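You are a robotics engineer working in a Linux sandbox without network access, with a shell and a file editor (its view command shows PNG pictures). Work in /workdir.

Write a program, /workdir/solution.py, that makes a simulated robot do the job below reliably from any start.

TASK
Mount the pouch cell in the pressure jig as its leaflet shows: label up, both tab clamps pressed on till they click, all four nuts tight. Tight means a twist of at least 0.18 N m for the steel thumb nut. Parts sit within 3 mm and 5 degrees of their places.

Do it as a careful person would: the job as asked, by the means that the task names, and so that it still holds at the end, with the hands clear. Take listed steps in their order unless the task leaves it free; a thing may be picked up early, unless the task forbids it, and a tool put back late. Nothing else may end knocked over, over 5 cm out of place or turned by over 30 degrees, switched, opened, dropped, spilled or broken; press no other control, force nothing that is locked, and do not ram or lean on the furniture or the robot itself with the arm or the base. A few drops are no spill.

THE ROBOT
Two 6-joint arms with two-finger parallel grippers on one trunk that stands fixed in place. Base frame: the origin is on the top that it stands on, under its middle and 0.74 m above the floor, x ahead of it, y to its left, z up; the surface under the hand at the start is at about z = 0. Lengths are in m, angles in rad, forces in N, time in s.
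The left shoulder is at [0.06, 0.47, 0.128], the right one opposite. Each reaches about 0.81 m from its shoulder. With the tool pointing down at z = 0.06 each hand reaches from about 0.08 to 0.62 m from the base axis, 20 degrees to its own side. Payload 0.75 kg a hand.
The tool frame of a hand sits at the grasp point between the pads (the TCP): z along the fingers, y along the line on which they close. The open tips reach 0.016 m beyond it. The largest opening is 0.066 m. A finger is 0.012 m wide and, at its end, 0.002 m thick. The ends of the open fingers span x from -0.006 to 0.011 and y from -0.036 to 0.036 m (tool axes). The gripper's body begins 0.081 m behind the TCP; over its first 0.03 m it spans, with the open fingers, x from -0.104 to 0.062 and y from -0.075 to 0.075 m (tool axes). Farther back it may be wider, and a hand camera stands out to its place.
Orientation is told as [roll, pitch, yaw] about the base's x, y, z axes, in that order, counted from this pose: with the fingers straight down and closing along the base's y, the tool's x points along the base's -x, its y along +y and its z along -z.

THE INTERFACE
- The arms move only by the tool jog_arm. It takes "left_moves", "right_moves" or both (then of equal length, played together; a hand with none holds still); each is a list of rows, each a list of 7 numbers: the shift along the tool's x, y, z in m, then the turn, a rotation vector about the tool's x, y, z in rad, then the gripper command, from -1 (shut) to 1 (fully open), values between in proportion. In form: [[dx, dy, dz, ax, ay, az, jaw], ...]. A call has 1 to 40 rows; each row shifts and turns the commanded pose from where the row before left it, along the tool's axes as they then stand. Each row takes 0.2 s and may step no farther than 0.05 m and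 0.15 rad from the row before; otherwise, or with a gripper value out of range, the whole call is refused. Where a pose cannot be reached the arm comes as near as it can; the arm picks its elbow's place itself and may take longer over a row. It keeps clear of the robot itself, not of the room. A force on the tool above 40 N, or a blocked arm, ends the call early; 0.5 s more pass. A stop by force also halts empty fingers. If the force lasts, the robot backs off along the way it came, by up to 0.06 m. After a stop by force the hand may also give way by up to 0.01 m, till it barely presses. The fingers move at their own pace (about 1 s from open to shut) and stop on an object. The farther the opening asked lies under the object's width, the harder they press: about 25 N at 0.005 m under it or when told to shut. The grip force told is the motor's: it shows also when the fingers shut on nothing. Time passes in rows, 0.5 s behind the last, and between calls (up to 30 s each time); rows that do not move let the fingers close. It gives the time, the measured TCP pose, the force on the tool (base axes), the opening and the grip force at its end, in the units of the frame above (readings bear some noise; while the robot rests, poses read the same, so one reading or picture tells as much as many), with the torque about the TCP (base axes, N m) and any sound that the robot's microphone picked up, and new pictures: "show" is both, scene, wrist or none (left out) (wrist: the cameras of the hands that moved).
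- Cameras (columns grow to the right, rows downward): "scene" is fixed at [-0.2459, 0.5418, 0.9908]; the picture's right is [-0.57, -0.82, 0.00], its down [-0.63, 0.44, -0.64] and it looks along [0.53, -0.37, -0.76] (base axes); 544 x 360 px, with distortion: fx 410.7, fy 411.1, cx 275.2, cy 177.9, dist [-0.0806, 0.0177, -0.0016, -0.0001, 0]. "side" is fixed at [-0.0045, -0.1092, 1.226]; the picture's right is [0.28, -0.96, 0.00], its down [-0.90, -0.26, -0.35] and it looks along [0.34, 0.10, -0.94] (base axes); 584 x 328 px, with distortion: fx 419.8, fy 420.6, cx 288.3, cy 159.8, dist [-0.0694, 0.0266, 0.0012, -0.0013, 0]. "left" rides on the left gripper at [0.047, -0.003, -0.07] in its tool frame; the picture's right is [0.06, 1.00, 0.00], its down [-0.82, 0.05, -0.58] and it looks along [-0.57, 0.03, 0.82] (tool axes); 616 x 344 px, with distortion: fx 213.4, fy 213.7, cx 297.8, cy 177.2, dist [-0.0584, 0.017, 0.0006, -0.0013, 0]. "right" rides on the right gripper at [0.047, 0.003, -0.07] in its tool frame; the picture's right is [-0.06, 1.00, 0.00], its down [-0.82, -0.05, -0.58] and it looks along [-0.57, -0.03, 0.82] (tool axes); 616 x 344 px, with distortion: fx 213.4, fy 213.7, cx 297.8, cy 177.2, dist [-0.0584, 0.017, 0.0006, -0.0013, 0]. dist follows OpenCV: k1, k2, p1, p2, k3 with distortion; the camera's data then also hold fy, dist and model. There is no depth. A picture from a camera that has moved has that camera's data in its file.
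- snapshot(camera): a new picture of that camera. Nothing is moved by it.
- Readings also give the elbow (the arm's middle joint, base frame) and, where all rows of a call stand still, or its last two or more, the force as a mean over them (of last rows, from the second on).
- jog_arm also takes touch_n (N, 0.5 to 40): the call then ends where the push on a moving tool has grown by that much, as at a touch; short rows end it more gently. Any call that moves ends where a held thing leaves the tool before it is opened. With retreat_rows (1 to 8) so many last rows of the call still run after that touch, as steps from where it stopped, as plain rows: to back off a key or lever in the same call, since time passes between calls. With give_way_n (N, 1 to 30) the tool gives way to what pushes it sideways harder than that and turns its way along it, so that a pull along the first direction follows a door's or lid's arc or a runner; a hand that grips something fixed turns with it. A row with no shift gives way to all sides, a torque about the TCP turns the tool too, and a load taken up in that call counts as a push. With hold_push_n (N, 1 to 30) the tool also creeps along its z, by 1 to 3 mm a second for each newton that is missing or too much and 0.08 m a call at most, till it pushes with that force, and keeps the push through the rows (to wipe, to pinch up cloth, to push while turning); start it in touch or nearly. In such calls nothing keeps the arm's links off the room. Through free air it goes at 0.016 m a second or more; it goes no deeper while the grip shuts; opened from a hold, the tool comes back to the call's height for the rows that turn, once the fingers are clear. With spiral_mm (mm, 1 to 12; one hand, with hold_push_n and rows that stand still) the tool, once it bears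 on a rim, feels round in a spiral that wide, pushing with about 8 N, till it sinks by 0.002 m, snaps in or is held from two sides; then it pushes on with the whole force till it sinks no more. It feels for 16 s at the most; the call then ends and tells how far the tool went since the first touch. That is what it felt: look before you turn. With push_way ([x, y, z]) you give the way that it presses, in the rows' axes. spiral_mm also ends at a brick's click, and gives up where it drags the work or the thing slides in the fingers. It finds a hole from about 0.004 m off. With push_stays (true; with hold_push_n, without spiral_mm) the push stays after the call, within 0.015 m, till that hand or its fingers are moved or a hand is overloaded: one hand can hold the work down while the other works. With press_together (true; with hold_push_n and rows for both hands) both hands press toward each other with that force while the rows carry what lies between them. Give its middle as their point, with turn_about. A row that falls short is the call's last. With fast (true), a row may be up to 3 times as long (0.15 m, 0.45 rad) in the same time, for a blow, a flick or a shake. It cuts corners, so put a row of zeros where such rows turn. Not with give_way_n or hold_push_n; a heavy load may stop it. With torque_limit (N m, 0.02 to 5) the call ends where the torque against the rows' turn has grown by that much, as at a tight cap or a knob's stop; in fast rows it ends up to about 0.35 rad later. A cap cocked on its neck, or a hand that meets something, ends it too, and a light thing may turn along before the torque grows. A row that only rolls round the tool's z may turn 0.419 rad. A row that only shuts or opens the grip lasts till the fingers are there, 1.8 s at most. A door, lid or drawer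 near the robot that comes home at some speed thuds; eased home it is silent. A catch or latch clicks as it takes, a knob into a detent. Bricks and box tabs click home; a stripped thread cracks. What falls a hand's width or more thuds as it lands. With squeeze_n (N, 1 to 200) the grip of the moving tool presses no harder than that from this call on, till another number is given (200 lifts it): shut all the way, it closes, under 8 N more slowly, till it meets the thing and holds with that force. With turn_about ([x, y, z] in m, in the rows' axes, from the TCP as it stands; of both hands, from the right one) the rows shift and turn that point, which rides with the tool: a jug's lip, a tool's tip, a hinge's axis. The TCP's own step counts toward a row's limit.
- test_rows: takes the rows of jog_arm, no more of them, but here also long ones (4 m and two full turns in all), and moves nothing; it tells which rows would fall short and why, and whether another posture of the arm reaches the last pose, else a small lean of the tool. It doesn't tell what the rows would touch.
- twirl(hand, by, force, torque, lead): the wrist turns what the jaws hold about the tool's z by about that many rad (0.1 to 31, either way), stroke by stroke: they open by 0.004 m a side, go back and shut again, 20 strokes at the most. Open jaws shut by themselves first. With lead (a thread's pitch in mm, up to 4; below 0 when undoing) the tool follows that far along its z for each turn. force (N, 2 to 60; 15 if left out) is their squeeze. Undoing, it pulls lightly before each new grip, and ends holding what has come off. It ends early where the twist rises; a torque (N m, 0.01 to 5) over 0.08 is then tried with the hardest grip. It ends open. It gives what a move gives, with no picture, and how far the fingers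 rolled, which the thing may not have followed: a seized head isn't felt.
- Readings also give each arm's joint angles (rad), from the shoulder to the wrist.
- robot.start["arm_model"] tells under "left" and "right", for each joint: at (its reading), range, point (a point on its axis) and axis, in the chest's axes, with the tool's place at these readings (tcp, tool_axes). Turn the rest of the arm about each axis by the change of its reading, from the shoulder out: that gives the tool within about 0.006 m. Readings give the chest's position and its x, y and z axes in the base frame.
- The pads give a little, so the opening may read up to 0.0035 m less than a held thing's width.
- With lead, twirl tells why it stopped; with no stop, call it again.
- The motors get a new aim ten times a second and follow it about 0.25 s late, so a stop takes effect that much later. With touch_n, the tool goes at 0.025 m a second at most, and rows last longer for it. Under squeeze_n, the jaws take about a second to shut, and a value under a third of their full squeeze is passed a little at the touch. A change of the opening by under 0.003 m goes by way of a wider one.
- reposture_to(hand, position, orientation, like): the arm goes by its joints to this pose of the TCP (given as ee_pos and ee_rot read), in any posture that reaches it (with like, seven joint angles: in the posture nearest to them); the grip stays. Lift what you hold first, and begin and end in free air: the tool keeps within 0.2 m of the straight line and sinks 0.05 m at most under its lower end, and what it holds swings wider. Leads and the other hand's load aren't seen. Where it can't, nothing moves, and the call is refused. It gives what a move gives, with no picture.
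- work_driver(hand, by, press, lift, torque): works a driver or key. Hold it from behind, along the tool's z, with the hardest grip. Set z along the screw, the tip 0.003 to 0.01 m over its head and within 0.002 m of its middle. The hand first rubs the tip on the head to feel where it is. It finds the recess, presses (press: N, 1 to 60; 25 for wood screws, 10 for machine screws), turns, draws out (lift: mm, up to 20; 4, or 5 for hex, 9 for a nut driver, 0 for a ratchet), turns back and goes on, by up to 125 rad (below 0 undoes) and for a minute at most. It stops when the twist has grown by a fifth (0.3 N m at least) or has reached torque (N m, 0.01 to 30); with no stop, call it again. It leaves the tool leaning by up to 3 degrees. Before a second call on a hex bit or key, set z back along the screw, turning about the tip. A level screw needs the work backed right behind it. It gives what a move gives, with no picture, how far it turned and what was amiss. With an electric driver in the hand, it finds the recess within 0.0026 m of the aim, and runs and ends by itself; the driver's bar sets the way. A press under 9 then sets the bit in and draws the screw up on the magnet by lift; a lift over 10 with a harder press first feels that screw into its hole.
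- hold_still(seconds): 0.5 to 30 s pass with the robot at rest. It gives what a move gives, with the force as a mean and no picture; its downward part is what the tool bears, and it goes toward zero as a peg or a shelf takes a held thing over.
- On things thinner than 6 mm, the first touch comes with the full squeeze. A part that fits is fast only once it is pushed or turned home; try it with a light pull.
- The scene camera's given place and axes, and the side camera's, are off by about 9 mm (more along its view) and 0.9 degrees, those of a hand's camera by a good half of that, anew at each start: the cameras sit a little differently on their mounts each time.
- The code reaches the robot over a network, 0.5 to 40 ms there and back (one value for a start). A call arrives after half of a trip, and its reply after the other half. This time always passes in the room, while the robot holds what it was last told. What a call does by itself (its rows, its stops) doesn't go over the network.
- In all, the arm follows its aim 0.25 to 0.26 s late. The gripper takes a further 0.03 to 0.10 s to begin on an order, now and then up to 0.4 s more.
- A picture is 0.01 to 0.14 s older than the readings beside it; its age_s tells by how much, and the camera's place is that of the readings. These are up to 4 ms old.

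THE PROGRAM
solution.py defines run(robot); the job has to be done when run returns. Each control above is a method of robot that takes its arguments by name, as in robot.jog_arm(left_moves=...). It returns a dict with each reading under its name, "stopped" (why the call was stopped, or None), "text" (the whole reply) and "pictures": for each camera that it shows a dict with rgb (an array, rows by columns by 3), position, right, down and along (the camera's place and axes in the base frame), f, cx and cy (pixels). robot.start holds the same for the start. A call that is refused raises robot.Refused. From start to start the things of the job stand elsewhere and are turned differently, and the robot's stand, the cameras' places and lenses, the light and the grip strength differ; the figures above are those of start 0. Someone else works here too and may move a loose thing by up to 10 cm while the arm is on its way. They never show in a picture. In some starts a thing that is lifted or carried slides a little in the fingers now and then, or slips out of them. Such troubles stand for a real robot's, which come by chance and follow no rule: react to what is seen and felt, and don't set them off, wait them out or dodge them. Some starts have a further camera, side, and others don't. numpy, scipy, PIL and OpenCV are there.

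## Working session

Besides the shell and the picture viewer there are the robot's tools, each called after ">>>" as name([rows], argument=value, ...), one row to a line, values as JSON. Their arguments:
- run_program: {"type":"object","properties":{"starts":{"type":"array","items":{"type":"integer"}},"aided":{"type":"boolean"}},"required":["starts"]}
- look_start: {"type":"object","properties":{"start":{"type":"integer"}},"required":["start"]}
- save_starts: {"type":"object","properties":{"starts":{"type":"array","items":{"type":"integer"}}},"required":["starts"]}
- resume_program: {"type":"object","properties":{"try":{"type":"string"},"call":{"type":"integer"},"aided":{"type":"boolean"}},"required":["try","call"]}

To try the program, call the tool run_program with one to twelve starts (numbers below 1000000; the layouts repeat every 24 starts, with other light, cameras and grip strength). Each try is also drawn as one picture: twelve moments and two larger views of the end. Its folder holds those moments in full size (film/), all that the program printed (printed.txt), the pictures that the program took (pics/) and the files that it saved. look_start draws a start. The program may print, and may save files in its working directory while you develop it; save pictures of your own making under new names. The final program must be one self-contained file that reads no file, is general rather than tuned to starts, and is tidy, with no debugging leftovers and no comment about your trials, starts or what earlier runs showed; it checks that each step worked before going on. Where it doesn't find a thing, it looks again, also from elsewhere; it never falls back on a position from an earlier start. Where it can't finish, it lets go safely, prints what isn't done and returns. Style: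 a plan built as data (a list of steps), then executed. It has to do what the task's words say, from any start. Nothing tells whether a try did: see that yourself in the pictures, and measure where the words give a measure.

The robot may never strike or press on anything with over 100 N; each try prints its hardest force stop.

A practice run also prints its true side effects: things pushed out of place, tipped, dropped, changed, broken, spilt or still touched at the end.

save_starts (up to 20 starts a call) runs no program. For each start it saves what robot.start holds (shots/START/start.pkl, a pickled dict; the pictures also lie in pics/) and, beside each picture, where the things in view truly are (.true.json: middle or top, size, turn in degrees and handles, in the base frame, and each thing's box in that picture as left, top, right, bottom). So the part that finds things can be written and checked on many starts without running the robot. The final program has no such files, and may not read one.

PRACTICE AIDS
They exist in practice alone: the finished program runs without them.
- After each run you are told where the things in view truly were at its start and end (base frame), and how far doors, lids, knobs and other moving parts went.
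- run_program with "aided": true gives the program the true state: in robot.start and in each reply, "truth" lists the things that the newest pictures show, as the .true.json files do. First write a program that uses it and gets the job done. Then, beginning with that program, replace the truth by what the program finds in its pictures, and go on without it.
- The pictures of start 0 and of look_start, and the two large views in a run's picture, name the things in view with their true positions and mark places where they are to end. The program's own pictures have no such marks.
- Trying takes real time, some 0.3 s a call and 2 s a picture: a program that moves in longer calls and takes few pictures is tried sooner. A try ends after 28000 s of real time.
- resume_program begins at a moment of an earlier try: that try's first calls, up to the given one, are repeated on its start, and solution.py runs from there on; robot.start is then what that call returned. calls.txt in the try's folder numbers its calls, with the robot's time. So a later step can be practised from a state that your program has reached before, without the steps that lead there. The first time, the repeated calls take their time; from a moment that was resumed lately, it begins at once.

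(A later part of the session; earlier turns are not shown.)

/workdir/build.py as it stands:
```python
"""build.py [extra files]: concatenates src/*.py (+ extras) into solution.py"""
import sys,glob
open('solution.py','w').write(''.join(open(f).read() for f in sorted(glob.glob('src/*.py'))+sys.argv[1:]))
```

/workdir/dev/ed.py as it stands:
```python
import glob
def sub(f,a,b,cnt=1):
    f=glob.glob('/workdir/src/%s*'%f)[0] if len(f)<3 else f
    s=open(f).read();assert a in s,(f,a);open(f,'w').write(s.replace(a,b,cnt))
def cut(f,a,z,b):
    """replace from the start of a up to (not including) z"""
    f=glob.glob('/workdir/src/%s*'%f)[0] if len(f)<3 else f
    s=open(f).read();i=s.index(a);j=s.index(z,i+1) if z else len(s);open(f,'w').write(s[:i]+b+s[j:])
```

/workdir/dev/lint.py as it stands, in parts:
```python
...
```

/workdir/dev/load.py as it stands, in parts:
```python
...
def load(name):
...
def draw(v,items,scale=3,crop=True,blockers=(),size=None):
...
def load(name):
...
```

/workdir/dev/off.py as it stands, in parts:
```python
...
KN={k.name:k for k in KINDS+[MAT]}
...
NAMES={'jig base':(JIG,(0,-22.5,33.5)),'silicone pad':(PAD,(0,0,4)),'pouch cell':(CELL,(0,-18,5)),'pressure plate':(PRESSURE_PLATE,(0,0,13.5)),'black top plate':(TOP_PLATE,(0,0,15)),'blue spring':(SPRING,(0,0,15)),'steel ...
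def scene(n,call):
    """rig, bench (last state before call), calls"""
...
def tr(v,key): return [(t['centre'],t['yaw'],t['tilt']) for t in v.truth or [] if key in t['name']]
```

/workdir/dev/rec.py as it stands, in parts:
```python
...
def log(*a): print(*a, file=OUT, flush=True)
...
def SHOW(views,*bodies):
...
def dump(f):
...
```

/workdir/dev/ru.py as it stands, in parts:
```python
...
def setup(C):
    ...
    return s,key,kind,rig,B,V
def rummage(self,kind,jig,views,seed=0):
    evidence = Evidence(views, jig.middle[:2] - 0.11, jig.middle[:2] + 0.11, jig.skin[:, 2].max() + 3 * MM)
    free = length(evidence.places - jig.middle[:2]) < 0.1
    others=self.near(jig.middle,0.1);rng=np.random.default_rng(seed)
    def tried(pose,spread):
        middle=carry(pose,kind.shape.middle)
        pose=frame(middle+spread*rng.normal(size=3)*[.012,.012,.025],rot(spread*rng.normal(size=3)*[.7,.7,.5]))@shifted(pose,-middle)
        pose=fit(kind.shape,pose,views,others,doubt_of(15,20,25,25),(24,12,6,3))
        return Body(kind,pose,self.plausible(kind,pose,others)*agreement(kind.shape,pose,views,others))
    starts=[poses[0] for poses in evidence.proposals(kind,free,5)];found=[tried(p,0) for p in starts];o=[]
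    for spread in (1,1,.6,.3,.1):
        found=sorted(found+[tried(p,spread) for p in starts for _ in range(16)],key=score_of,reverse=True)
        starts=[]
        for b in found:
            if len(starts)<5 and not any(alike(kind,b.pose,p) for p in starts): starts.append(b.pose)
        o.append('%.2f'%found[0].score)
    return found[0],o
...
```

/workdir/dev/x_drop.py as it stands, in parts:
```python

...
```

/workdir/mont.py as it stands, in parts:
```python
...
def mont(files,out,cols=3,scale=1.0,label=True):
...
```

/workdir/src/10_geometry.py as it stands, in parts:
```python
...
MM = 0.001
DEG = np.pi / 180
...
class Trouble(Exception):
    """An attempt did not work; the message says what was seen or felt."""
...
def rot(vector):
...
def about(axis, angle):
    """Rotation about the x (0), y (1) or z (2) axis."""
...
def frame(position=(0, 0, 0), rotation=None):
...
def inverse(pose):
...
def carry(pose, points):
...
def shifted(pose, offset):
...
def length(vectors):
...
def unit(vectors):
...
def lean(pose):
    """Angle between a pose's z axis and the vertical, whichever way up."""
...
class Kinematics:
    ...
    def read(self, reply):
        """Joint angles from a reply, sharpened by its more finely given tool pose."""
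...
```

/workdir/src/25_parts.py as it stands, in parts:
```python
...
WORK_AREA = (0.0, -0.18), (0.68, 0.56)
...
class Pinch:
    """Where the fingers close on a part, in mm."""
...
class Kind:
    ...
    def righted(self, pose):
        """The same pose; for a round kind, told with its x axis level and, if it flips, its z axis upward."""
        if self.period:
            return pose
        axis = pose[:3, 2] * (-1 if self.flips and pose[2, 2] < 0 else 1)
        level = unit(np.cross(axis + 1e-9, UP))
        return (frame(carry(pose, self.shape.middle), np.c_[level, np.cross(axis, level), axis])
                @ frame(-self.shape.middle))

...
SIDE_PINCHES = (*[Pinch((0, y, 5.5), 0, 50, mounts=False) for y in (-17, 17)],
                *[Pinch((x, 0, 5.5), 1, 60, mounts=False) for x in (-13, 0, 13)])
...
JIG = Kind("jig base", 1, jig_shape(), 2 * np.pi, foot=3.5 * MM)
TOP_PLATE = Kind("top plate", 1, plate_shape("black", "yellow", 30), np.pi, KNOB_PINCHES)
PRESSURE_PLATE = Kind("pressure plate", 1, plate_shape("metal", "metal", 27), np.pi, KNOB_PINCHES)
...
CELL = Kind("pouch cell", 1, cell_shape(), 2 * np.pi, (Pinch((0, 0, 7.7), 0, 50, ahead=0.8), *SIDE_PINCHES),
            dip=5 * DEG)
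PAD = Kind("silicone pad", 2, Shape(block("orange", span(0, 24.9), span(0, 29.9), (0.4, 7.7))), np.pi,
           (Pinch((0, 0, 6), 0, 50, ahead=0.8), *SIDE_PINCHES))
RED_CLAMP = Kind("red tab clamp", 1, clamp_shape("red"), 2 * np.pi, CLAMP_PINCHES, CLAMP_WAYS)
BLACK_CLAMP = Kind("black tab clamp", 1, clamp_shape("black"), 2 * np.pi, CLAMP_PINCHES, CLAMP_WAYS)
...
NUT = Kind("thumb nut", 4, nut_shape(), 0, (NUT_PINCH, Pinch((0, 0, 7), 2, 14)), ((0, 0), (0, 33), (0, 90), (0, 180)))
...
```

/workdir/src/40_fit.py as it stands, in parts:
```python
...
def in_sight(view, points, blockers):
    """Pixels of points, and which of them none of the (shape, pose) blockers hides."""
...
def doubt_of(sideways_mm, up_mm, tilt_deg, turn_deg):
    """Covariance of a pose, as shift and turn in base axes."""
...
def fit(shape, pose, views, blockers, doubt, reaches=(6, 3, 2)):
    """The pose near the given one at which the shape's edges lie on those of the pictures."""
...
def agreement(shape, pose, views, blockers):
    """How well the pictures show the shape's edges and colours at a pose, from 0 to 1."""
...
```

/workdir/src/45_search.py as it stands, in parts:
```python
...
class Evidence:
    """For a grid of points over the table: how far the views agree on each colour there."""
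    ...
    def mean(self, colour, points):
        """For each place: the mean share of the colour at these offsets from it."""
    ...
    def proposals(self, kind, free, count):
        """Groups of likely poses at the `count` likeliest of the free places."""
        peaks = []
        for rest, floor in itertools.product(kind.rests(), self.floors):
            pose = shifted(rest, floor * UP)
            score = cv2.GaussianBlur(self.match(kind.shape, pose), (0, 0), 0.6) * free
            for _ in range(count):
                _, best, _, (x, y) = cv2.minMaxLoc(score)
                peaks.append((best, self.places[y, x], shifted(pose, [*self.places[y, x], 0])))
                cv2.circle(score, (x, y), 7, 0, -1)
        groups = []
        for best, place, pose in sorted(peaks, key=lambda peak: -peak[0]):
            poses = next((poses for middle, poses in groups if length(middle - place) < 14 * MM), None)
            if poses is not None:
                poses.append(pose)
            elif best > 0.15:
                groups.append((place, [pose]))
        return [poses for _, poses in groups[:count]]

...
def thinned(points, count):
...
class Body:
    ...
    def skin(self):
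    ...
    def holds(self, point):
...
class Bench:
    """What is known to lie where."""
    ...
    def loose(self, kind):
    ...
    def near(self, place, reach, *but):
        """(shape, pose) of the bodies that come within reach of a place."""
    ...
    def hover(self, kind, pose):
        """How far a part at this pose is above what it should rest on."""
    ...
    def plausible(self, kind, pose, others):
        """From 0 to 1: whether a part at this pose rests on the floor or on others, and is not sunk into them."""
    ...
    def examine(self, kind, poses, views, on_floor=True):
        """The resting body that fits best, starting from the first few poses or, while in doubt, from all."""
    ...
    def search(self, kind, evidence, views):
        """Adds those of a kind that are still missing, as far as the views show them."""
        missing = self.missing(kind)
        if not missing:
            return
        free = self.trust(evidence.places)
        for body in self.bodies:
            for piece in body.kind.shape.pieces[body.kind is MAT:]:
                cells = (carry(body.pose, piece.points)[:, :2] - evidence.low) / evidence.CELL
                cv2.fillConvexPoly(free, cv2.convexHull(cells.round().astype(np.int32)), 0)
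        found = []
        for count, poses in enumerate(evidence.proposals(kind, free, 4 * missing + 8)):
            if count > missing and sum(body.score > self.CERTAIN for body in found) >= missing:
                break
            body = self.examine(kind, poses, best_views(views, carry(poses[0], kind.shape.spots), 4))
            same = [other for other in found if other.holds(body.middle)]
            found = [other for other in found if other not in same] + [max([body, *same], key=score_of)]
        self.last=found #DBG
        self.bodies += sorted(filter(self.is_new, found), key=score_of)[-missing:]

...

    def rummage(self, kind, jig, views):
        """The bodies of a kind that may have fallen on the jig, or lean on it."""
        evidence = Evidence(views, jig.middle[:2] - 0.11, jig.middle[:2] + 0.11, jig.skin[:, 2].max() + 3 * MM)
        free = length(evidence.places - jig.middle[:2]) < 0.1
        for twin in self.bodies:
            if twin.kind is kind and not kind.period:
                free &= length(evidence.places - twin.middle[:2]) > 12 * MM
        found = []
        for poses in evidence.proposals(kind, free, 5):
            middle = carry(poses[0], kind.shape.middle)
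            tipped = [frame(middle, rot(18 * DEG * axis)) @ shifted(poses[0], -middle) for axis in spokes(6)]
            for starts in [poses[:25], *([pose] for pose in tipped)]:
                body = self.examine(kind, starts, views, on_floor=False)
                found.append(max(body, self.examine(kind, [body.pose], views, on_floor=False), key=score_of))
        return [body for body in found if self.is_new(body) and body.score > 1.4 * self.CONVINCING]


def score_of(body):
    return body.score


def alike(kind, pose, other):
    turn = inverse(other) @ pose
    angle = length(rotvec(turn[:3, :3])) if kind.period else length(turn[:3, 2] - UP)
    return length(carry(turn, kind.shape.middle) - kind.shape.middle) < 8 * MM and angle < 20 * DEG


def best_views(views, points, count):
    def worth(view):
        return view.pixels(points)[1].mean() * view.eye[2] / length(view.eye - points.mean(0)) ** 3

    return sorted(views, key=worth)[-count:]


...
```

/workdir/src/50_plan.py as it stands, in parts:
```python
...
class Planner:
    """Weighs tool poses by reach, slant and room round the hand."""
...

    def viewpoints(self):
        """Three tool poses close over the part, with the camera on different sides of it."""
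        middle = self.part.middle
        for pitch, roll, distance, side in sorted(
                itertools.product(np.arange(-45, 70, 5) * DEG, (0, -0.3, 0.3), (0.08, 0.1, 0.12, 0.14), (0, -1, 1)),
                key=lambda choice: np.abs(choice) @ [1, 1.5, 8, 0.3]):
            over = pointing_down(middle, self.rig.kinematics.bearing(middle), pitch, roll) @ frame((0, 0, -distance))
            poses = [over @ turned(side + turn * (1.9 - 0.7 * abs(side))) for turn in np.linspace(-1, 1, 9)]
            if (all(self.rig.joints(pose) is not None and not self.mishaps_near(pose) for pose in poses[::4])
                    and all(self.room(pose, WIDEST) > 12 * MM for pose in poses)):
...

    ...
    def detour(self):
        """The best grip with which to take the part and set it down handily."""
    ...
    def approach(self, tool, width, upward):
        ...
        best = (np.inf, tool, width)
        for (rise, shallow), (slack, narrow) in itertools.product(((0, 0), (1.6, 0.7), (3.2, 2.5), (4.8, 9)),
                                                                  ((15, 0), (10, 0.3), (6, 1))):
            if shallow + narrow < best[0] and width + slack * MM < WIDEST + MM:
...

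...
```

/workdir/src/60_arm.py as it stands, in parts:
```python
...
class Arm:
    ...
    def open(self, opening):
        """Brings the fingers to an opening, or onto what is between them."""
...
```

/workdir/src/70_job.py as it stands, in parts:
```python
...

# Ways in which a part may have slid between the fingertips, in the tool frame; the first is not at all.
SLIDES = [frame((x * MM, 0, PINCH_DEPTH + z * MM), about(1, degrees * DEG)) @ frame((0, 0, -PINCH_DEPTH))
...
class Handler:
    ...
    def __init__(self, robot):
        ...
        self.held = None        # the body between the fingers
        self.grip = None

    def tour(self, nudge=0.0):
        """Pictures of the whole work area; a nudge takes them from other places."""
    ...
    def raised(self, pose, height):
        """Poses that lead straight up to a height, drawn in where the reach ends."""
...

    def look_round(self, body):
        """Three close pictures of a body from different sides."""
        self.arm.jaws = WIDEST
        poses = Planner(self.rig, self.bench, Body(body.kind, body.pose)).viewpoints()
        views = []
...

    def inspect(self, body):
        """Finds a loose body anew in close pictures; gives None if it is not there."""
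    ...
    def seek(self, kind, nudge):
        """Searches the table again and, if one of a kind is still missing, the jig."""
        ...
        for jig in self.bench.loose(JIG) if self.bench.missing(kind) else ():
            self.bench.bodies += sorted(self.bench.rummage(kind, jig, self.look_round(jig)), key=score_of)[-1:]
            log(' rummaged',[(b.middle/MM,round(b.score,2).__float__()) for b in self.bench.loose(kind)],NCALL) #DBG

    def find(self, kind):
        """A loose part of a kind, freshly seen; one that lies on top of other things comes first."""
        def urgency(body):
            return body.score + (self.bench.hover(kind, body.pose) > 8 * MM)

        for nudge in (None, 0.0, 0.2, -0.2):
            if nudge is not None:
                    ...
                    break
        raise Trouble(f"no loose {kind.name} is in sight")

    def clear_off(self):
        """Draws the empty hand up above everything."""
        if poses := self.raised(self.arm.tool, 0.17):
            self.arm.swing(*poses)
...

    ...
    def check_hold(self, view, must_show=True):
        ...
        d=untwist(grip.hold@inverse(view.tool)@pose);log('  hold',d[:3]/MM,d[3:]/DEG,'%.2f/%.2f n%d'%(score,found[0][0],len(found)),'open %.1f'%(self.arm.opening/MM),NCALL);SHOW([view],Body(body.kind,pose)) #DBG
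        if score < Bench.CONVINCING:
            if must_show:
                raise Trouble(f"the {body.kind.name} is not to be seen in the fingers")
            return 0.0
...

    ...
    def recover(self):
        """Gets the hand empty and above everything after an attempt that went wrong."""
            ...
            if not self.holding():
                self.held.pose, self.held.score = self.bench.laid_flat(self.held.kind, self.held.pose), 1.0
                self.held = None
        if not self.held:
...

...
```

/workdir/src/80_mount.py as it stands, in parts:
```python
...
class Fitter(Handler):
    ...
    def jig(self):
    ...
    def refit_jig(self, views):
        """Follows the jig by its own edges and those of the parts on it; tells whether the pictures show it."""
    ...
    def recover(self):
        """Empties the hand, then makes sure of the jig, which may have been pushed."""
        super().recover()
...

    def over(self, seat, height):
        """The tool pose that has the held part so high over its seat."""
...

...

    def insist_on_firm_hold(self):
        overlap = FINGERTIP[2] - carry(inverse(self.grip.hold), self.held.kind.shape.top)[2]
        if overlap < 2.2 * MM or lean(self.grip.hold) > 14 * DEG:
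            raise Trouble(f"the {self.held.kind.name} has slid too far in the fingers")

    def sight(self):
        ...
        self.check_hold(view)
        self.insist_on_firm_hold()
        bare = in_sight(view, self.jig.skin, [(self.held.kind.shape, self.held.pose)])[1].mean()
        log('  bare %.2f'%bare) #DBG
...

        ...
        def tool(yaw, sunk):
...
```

View /workdir/v/a.png

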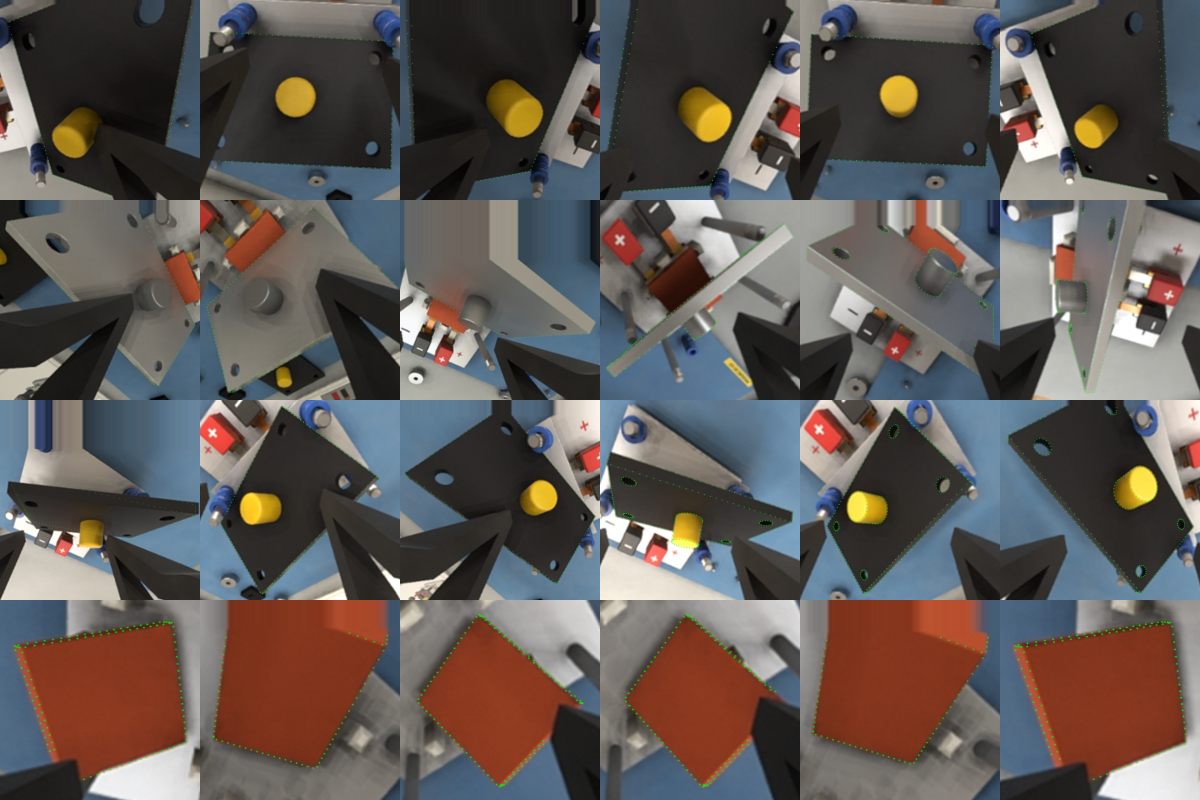

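```bash
cd /workdir; cp -r src src_old5; cd dev; cat > e1.py <<'E'
from ed import *
cut('45','    def rummage','def score_of','''    def rummage(self, kind, jig, views):
        """The body of a kind that has fallen on the jig, if there is one; it may lie there at any slant."""
        evidence = Evidence(views, jig.middle[:2] - 0.11, jig.middle[:2] + 0.11, jig.skin[:, 2].max() + 3 * MM)
        free = length(evidence.places - jig.middle[:2]) < 0.1
        for twin in self.bodies:
            if twin.kind is kind and not kind.period:
                free &= length(evidence.places - twin.middle[:2]) > 12 * MM
        others, chance = self.near(jig.middle, 0.1), np.random.default_rng(round(views[0].eye[0] * 1e6) % 1000)

        def tumbled(pose, spread):
            middle = carry(pose, kind.shape.middle)
            shift, turn = spread * chance.normal(size=(2, 3)) * [[12 * MM, 12 * MM, 25 * MM], [0.7, 0.7, 0.5]]
            pose = fit(kind.shape, frame(middle + shift, rot(turn)) @ shifted(pose, -middle), views, others,
                       doubt_of(15, 20, 25, 25), (24, 12, 6, 3) if kind.shape.size > 35 * MM else (10, 5, 2))
            body = Body(kind, pose, self.plausible(kind, pose, others) * agreement(kind.shape, pose, views, others))
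            return [body] if self.is_new(body) else []

        starts = [pose for poses in evidence.proposals(kind, free, 5) for pose in poses[:25]]
        found = [body for pose in starts for body in tumbled(pose, 0)]
        for spread in (1, 1, 0.6, 1, 0.6, 0.3, 0.1):
            leaders = []
            for body in sorted(found, key=score_of, reverse=True):
                if len(leaders) < 5 and not any(alike(kind, body.pose, other.pose) for other in leaders):
                    leaders.append(body)
            if spread < 0.5 or all(body.score < self.CERTAIN for body in leaders):
                found += [body for leader in leaders for _ in range(16) for body in tumbled(leader.pose, spread)]
        found = [self.examine(kind, [body.pose], views, on_floor=False) for body in sorted(found, key=score_of)[-5:]]
        self.last=found #DBG
        return [body for body in sorted(filter(self.is_new, found), key=score_of)[-1:]
                if body.score > 1.4 * self.CONVINCING]


''')
cut('45','''        self.bodies += sorted(filter(self.is_new''','    def rummage','''        found = [body for body in found if body.score > self.CONVINCING and self.is_new(body)]
        self.bodies += sorted(found, key=score_of)[-missing:]

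    def is_new(self, body):
        return not any(other.holds(body.middle) for other in self.bodies[1:])

''')
cut('25','''        """The same pose; for a round kind''','''        level = unit(''','''        """The same pose, told with the z axis upward if the kind flips and with the x axis level if it is round."""
        if self.flips and pose[2, 2] < 0:
            pose = pose @ frame(self.shape.middle, about(0, np.pi)) @ frame(-self.shape.middle)
        if self.period:
            return pose
        axis = pose[:3, 2]
''')
sub('25','(Pinch((0, 0, 6), 0, 50, ahead=0.8), *SIDE_PINCHES))','(Pinch((0, 0, 4.8), 0, 50, ahead=0.8), *SIDE_PINCHES), flips=True)')
sub('50','''itertools.product(((0, 0), (1.6, 0.7), (3.2, 2.5), (4.8, 9)),
                                                                  ((15, 0), (10, 0.3), (6, 1))):''','''itertools.product(
                ((0, 0), (0.8, 0.3), (1.6, 0.7), (3.2, 2.5), (4.8, 9)), ((15, 0), (10, 0.3), (6, 1))):''')
sub('50','def viewpoints(self):\n        """Three tool poses close over the part,','def viewpoints(self, nearest):\n        """Three tool poses over the part,')
sub('50','''        for pitch, roll, distance, side in sorted(
                itertools.product(np.arange(-45, 70, 5) * DEG, (0, -0.3, 0.3), (0.08, 0.1, 0.12, 0.14), (0, -1, 1)),''','''        distances = np.arange(nearest, 0.21, 0.02)
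        for pitch, roll, distance, side in sorted(
                itertools.product(np.arange(-45, 70, 5) * DEG, (0, -0.3, 0.3), distances, (0, -1, 1)),''')
sub('50','key=lambda choice: np.abs(choice) @ [1, 1.5, 8, 0.3]):','key=lambda choice: np.abs(choice) @ [1, 1.5, 8, 0.3] + (choice[2] > 0.15)):')
sub('70','def look_round(self, body):\n        """Three close pictures','def look_round(self, body, nearest=0.08):\n        """Three pictures')
sub('70','.viewpoints()','.viewpoints(nearest)')
sub('70','self.bench.bodies += sorted(self.bench.rummage(kind, jig, self.look_round(jig)), key=score_of)[-1:]','self.bench.bodies += self.bench.rummage(kind, jig, self.look_round(jig, ALOOF))')
sub('70','''# Ways in which a part may have slid''','''ALOOF = 0.18                # so high over the jig the hand is clear even of a plate that stands up between the posts

# Ways in which a part may have slid''')
sub('70','''        self.grip = None
''','''        self.grip = None
        self.fallen = None      # the body that has left the fingers, till the jig has been searched for it
''')
sub('70','''self.held.pose), 1.0
                self.held = None''','''self.held.pose), 1.0
                self.held, self.fallen = None, self.held''')
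sub('70','self.raised(self.arm.tool, 0.17)','self.raised(self.arm.tool, 0.19)')
cut('80','''        """Empties the hand, then makes sure''','''    def over(''','''        """Empties the hand, then makes sure of the jig: it may have been pushed, or a part may lie on it."""
        super().recover()
        for nudge in (0.0, 0.2, -0.2) if self.bench else ():
            if self.bench.loose(JIG) and self.review_jig():
                break
            views, before = self.tour(nudge), self.bench.loose(JIG)
            self.bench.bodies = [body for body in self.bench.bodies if body.kind is not JIG]
            self.bench.search(JIG, Evidence(views, *WORK_AREA), views)
            self.bench.bodies += [] if self.bench.loose(JIG) else before

    def review_jig(self):
        """Looks at the jig, and on it for a part that fell near it; tells whether the pictures show the jig."""
        fallen, self.fallen = self.fallen, None
        if not fallen or length((fallen.middle - self.jig.middle)[:2]) > 0.13:
            return self.refit_jig(self.look_round(self.jig))
        self.bench.bodies.remove(fallen)
        views = self.look_round(self.jig, ALOOF)
        for found in self.bench.rummage(fallen.kind, self.jig, views):
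            fallen.pose = found.pose
        log(' fallen',fallen.middle/MM,'lean %.0f'%(lean(fallen.pose)/DEG),['%.2f'%b.score for b in self.bench.last],NCALL);SHOW(views,fallen) #DBG
        self.bench.bodies.append(fallen)
        return self.refit_jig(views)

''')
sub('80','''    def insist_on_firm_hold(self):
''','''    def insist_on_hold(self, least):
        """Makes sure that the part is still square in the fingers, and at least so deep between them."""
''')
sub('80','overlap < 2.2 * MM or','overlap < least or')
sub('80','''        self.insist_on_firm_hold()
        bare''','''        self.insist_on_hold(-MM)
        bare''')
sub('80','self.insist_on_firm_hold()','self.insist_on_hold(2.2 * MM)')
E
python e1.py; cat > dr2.py <<'E'
from off import *
import re
CASES=[]
KEY={'lower pad':'silicone pad','upper pad':'silicone pad','cell':'pouch cell','red clamp':'red tab','black clamp':'black tab'}
for s in range(96,108):
    n='036_start%d'%s
    for what,ph,a in re.findall(r"INJECT \('(.*)', (\d)\) \[(\d+)",open(f'../runs/{n}/log.txt').read()):
        a=int(a);key=KEY.get(what,what.rstrip(' 1234'));rig,B,L=scene(n,a);V=views(rig,L,a,a+16)[:3]
        CASES.append(('%d %s %s'%(s,what,ph),key,L[0]['r'],rig.errors,rig.stand,rig.gains,[(b.kind.name,b.pose,b.score,b.seat) for b in B.bodies],[(v.call,L[v.call]['r']) for v in V]));del L
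pickle.dump(CASES,open('drops2.pkl','wb'))
E
python dr2.py; cat > ru2.py <<'E'
from ru import *
CASES=pickle.load(open('drops2.pkl','rb'))
def one(i):
    s,key,kind,rig,B,V=setup(CASES[i]);t=time.time();jig=B.loose(JIG)[0]
    f=B.rummage(kind,jig,V);b=max(B.last,key=score_of);J=np.array(tr(V[0],'jig base')[0][0]);jm=carry(jig.pose,np.array(NAMES['jig base'][1])*MM)
    T=sorted(sum([tr(v,key) for v in V],[]),key=lambda t:length((t[0]-J-b.middle+jm)[:2]))[:1];o=''
    if f:
        B.bodies+=f;p=Planner(rig,B,b);g=p.detour();o='grip '+('%.0f/%.0f'%(g.cost,lean(b.pose@g.taking)/DEG) if g else 'NONE')
    print(s,'%.0fs'%(time.time()-t),len(f),'%.2f'%b.score,(b.middle-jm)/MM,round(lean(b.pose)/DEG),[((t[0]-J)/MM,t[2]) for t in T],o,flush=True)
    return draw(V[1],[(kind.shape,b.pose)],size=200)
with mp.Pool(2) as p: I=p.map(one,range(len(CASES)),1)
mont(I,'../v/a.png',7)
E
OMP_NUM_THREADS=1 python ru2.py
```

```text
96 lower pad 1 21s 1 0.54 [-17.   37.5 -11. ] 40 [(array([-17.,  38., -12.]), 141)] grip 8/15
97 cell 1 27s 1 0.47 [ 23.4 -27.6 -10.1] 18 [(array([ 13., -15., -17.]), 18)] grip 6/18
98 red clamp 1 12s 1 0.37 [-33.3 -51.3 -18.5] 21 [(array([-32., -53., -24.]), 25)] grip 1/21
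97 top plate 1 27s 1 0.55 [ 11.9 -33.4  43.4] 40 [(array([  9., -28.,  50.]), 39)] grip 1/20
99 black clamp 1 16s 1 0.47 [ 53.1  28.1 -23. ] 1 [(array([ 53.,  29., -20.]), 180)] grip 5/49
98 pressure plate 1 36s 1 0.43 [ 34.9 -11.4  32.3] 63 [(array([ 26., -12.,  35.]), 63)] grip 2/28
99 spring 3 2 16s 0 0.25 [-43.  -46.6  25.4] 11 [(array([-49., -52.,  15.]), 0)] 
100 upper pad 1 17s 1 0.62 [ -9.5 -40.8  -7.4] 8 [(array([ -9., -40.,  -8.]), 8)] grip 5/8
100 nut 1 1 23s 1 0.38 [-75.4 -58.7   1.6] 35 [(array([ -31., -151.,  -43.]), 0)] grip 3/19
101 pressure plate 2 25s 1 0.68 [22.4  0.3 -2.8] 0 [(array([22.,  0.,  5.]), 0)] grip 1/0
101 spring 2 1 17s 1 0.54 [  82.4 -109.3  -42. ] 90 [(array([  82., -109.,  -43.]), 90)] grip 5/34
102 black clamp 2 16s 0 0.11 [-37.5   9.8  -8.3] 59 [(array([ 38., 183.,  -7.]), 21)] 
102 top plate 2 28s 1 0.57 [22.9  1.  34.2] 0 [(array([22.,  1., 45.]), 0)] grip 1/0
103 cell 2 52s 1 0.42 [ 22.5   0.2 -19.9] 3 [(array([  4.,   1., -21.]), 0)] grip 9/3
101 nut 2 1 110s 1 0.47 [ -8.  -11.9  14.5] 63 [(array([-8., 50., 45.]), 0)] grip NONE
103 spring 4 1 14s 0 0.23 [ -5.2 -59.6  16.3] 36 [(array([ -7., -50.,  15.]), 0)] 
103 nut 1 2 10s 1 0.64 [-7.9 49.7 55.3] 1 [(array([-7., 50., 52.]), 0)] grip 0/1
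104 lower pad 2 33s 1 0.57 [  2.1  22.7 -29.7] 4 [(array([  3.,  22., -30.]), 3)] grip 16/26
104 pressure plate 1 45s 0 0.26 [-12.9  21.6  13.3] 61 [(array([ 7., 19., 36.]), 60)] 
105 upper pad 2 24s 1 0.56 [ 21.8   1.  -10. ] 3 [(array([ 21.,   1., -10.]), 3)] grip 6/3
105 spring 2 2 18s 0 0.27 [ 57.  -51.9  16.2] 17 [(array([ 52., -50.,  15.]), 0)] 
106 red clamp 2 13s 1 0.54 [-46.  -15.8  -8.5] 3 [(array([-46., -16., -14.]), 0)] grip 1/3
106 spring 1 1 8s 1 0.63 [ 4.5 39.9 16.1] 0 [(array([ 4., 40., 15.]), 0)] grip 0/0
105 top plate 1 40s 1 0.41 [ 21.6 -13.4  35. ] 50 [(array([ 12., -16.,  41.]), 50)] grip 1/15
106 nut 1 1 28s 1 0.67 [12.7 46.  46.9] 2 [(array([12., 46., 45.]), 0)] grip 2/2
107 cell 1 30s 1 0.46 [-35.1  -3.4 -11.1] 17 [(array([-18.,  -1., -17.]), 18)] grip 6/17
107 nut 2 1 21s 1 0.63 [-44.5  28.7  47.7] 2 [(array([-45.,  29.,  45.]), 0)] grip 2/2
```

View /workdir/v/a.png

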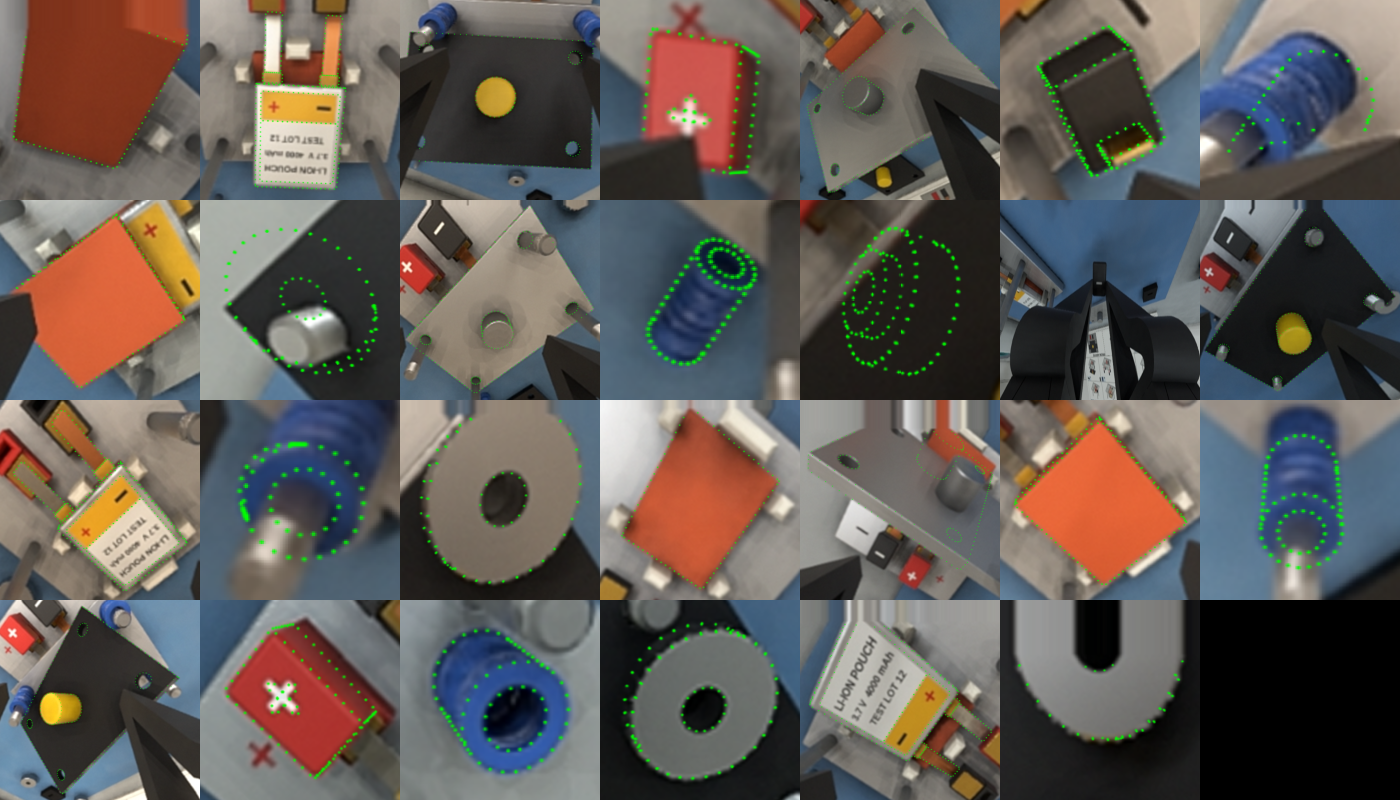

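```bash
cd /workdir/dev; cat > e1.py <<'E'
from ed import *
sub('45','''            return [body] if self.is_new(body) else []
''','''            bare = max(in_sight(view, thinned(body.skin, 60), others)[1].mean() for view in views)
            return [body] if self.is_new(body) and bare > 0.5 else []
''')
cut('70','''        for nudge in (None, 0.0, 0.2, -0.2):''','''        raise Trouble(f"no loose''','''        for body in sorted(filter(untroubled, self.bench.loose(kind)), key=urgency)[-1:]:
            if body := self.inspect(body):
                return body
        for nudge in (0.0, 0.2, -0.2):
            self.seek(kind, nudge)
            for body in sorted(self.bench.loose(kind), key=urgency, reverse=True):
                if body := self.inspect(body):
                    return body
''')
sub('70','''        def urgency(body):
            return body.score + (self.bench.hover(kind, body.pose) > 8 * MM)
''','''        def untroubled(body):
            return sum(length(tool[:3, 3] - body.middle) < 0.025 for tool in self.bench.mishaps) < 2

        def urgency(body):
            return body.score + (self.bench.hover(kind, body.pose) > 8 * MM)
''')
E
python e1.py; cat > ru3.py <<'E'
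from ru import *
CASES=pickle.load(open('drops2.pkl','rb'))
def one(a):
    i,kind=a;s,key,k0,rig,B,V=setup(CASES[i]);t=time.time();jig=B.loose(JIG)[0]
    f=B.rummage(KN[kind],jig,V);b=max(B.last,key=score_of,default=None)
    print(s,'/',kind,'%.0fs'%(time.time()-t),len(f),b and '%.2f'%b.score,b and carry(inverse(jig.pose),b.middle)/MM,flush=True)
ix={C[0]:i for i,C in enumerate(CASES)}
with mp.Pool(2) as p: I=p.map(one,[(ix[c],k.name) for c in ('100 nut 1 1','101 nut 2 1','101 spring 2 1','106 nut 1 1','107 nut 2 1') for k in (NUT,)]+[(ix[c],k.name) for c in ('101 spring 2 1','98 red clamp 1','104 lower pad 2') for k in (BLACK_CLAMP,TOP_PLATE,PRESSURE_PLATE,CELL,RED_CLAMP)],1)
E
OMP_NUM_THREADS=1 python ru3.py
```

```text
100 nut 1 1 / thumb nut 21s 1 0.50 [98.5 -8.9 -6.4]
101 nut 2 1 / thumb nut 27s 0 0.21 [ -2.5 -50.1  76.7]
106 nut 1 1 / thumb nut 10s 1 0.67 [-46.  -10.1  80.5]
101 spring 2 1 / thumb nut 20s 0 0.15 [ 17.  -91.3  14.3]
107 nut 2 1 / thumb nut 9s 1 0.63 [33.  18.9 81.2]
101 spring 2 1 / black tab clamp 22s 0 0.13 [47.  47.8 88. ]
101 spring 2 1 / top plate 38s 0 0.18 [51.5 90.1 51.6]
101 spring 2 1 / pressure plate 39s 0 0.22 [  2.8 -18.1  43. ]
101 spring 2 1 / pouch cell 38s 0 0.06 [ -15.3 -115.8   11.2]
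101 spring 2 1 / red tab clamp 24s 0 0.18 [ 12.4 -68.2  38.8]
98 red clamp 1 / black tab clamp 25s 0 0.08 [ -3.4 -68.    4.8]
98 red clamp 1 / top plate 33s 0 0.14 [ 55.6 118.9  54.4]
98 red clamp 1 / pressure plate 43s 0 0.20 [ 16.2 -29.1  40.9]
98 red clamp 1 / red tab clamp 11s 1 0.37 [ 51.5 -55.6  15. ]
98 red clamp 1 / pouch cell 47s 1 0.32 [ 0.7  0.8 20.4]
104 lower pad 2 / black tab clamp 21s 0 0.14 [-14.1 -68.5  16.4]
104 lower pad 2 / top plate 31s 0 0.02 [43.2 74.8 91.1]
104 lower pad 2 / pressure plate 33s 0 0.25 [-48.4 -35.4  68.3]
104 lower pad 2 / red tab clamp 19s 0 0.20 [ 14.4 -62.   17. ]
104 lower pad 2 / pouch cell 39s 0 0.16 [-27.7 -58.5  38.3]
```

```bash
cd /workdir/dev; cat > vs.py <<'E'
import glob,re,numpy as np,collections
D=collections.defaultdict(list)
for f in sorted(glob.glob('/workdir/runs/03[356]_*/log.txt')):
    last=None
    for l in open(f):
        if l.startswith('=='):
            if last: D[step,last[0]].append(last[1])
            step=re.sub(r'== (lay in|press on|put on|screw on)( the)? |( \d)?(,.*)? \[.*\n','',l);last=None
        if l.startswith(' VERIFY'): last=int(l.split()[1]),float(l.split()[-2])
for k,v in sorted(D.items()): print(k,len(v),sorted(v)[:8],np.median(v))
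E
python vs.py
```

```text
('black clamp', 1) 35 [0.41, 0.41, 0.47, 0.47, 0.51, 0.53, 0.54, 0.54] 0.64
('cell', 1) 33 [0.24, 0.35, 0.4, 0.43, 0.45, 0.46, 0.46, 0.48] 0.54
('cell', 3) 2 [0.44, 0.46] 0.45
('lower pad', 1) 36 [0.34, 0.42, 0.43, 0.43, 0.43, 0.45, 0.47, 0.49] 0.54
('nut', 1) 1 [0.76] 0.76
('nut', 3) 5 [0.02, 0.03, 0.04, 0.07, 0.09] 0.04
('pressure plate', 1) 29 [0.59, 0.61, 0.62, 0.63, 0.66, 0.66, 0.68, 0.68] 0.7
('pressure plate', 3) 3 [0.65, 0.73, 0.74] 0.73
('red clamp', 1) 24 [0.4, 0.42, 0.44, 0.46, 0.47, 0.48, 0.49, 0.5] 0.55
('red clamp', 3) 11 [0.53, 0.57, 0.57, 0.58, 0.58, 0.59, 0.6, 0.6] 0.59
('spring', 1) 128 [0.3, 0.41, 0.42, 0.42, 0.43, 0.44, 0.44, 0.44] 0.545
('top plate', 1) 30 [0.45, 0.59, 0.62, 0.65, 0.67, 0.7, 0.7, 0.7] 0.745
('upper pad', 1) 33 [0.43, 0.6, 0.61, 0.64, 0.65, 0.65, 0.65, 0.66] 0.72
('upper pad', 3) 1 [0.61] 0.61
```

```bash
cd /workdir/dev; cat > e1.py <<'E'
from ed import *
sub('80','''        if score < Bench.CONVINCING:
            return False
        body.pose, body.score''','''        if score < (Bench.CERTAIN if len(views) == 1 else Bench.CONVINCING):
            return False
        body.pose, body.score''')
cut('/workdir/dev/x_drop.py','DROPS=','MINE=','''DROPS={96:[('lower pad',1),('pressure plate',1)],97:[('cell',1),('top plate',1)],98:[('upper pad',1),('pressure plate',1),('top plate',1)],99:[('lower pad',1),('cell',1),('upper pad',1)],
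100:[('upper pad',1),('spring 2',1),('nut 1',1)],101:[('pressure plate',1),('top plate',1),('nut 1',1)],102:[('lower pad',1),('top plate',1)],103:[('cell',1),('red clamp',1),('pressure plate',1)],
104:[('lower pad',1),('pressure plate',1)],105:[('upper pad',1),('top plate',1)],106:[('lower pad',1),('black clamp',1),('spring 1',1)],107:[('cell',1),('pressure plate',1),('spring 4',1)]}
''')
E
python e1.py; cd ..; python build.py dev/rec.py dev/x_drop.py; python dev/lint.py
```

```text
undefined {} unused ['LOG']
```

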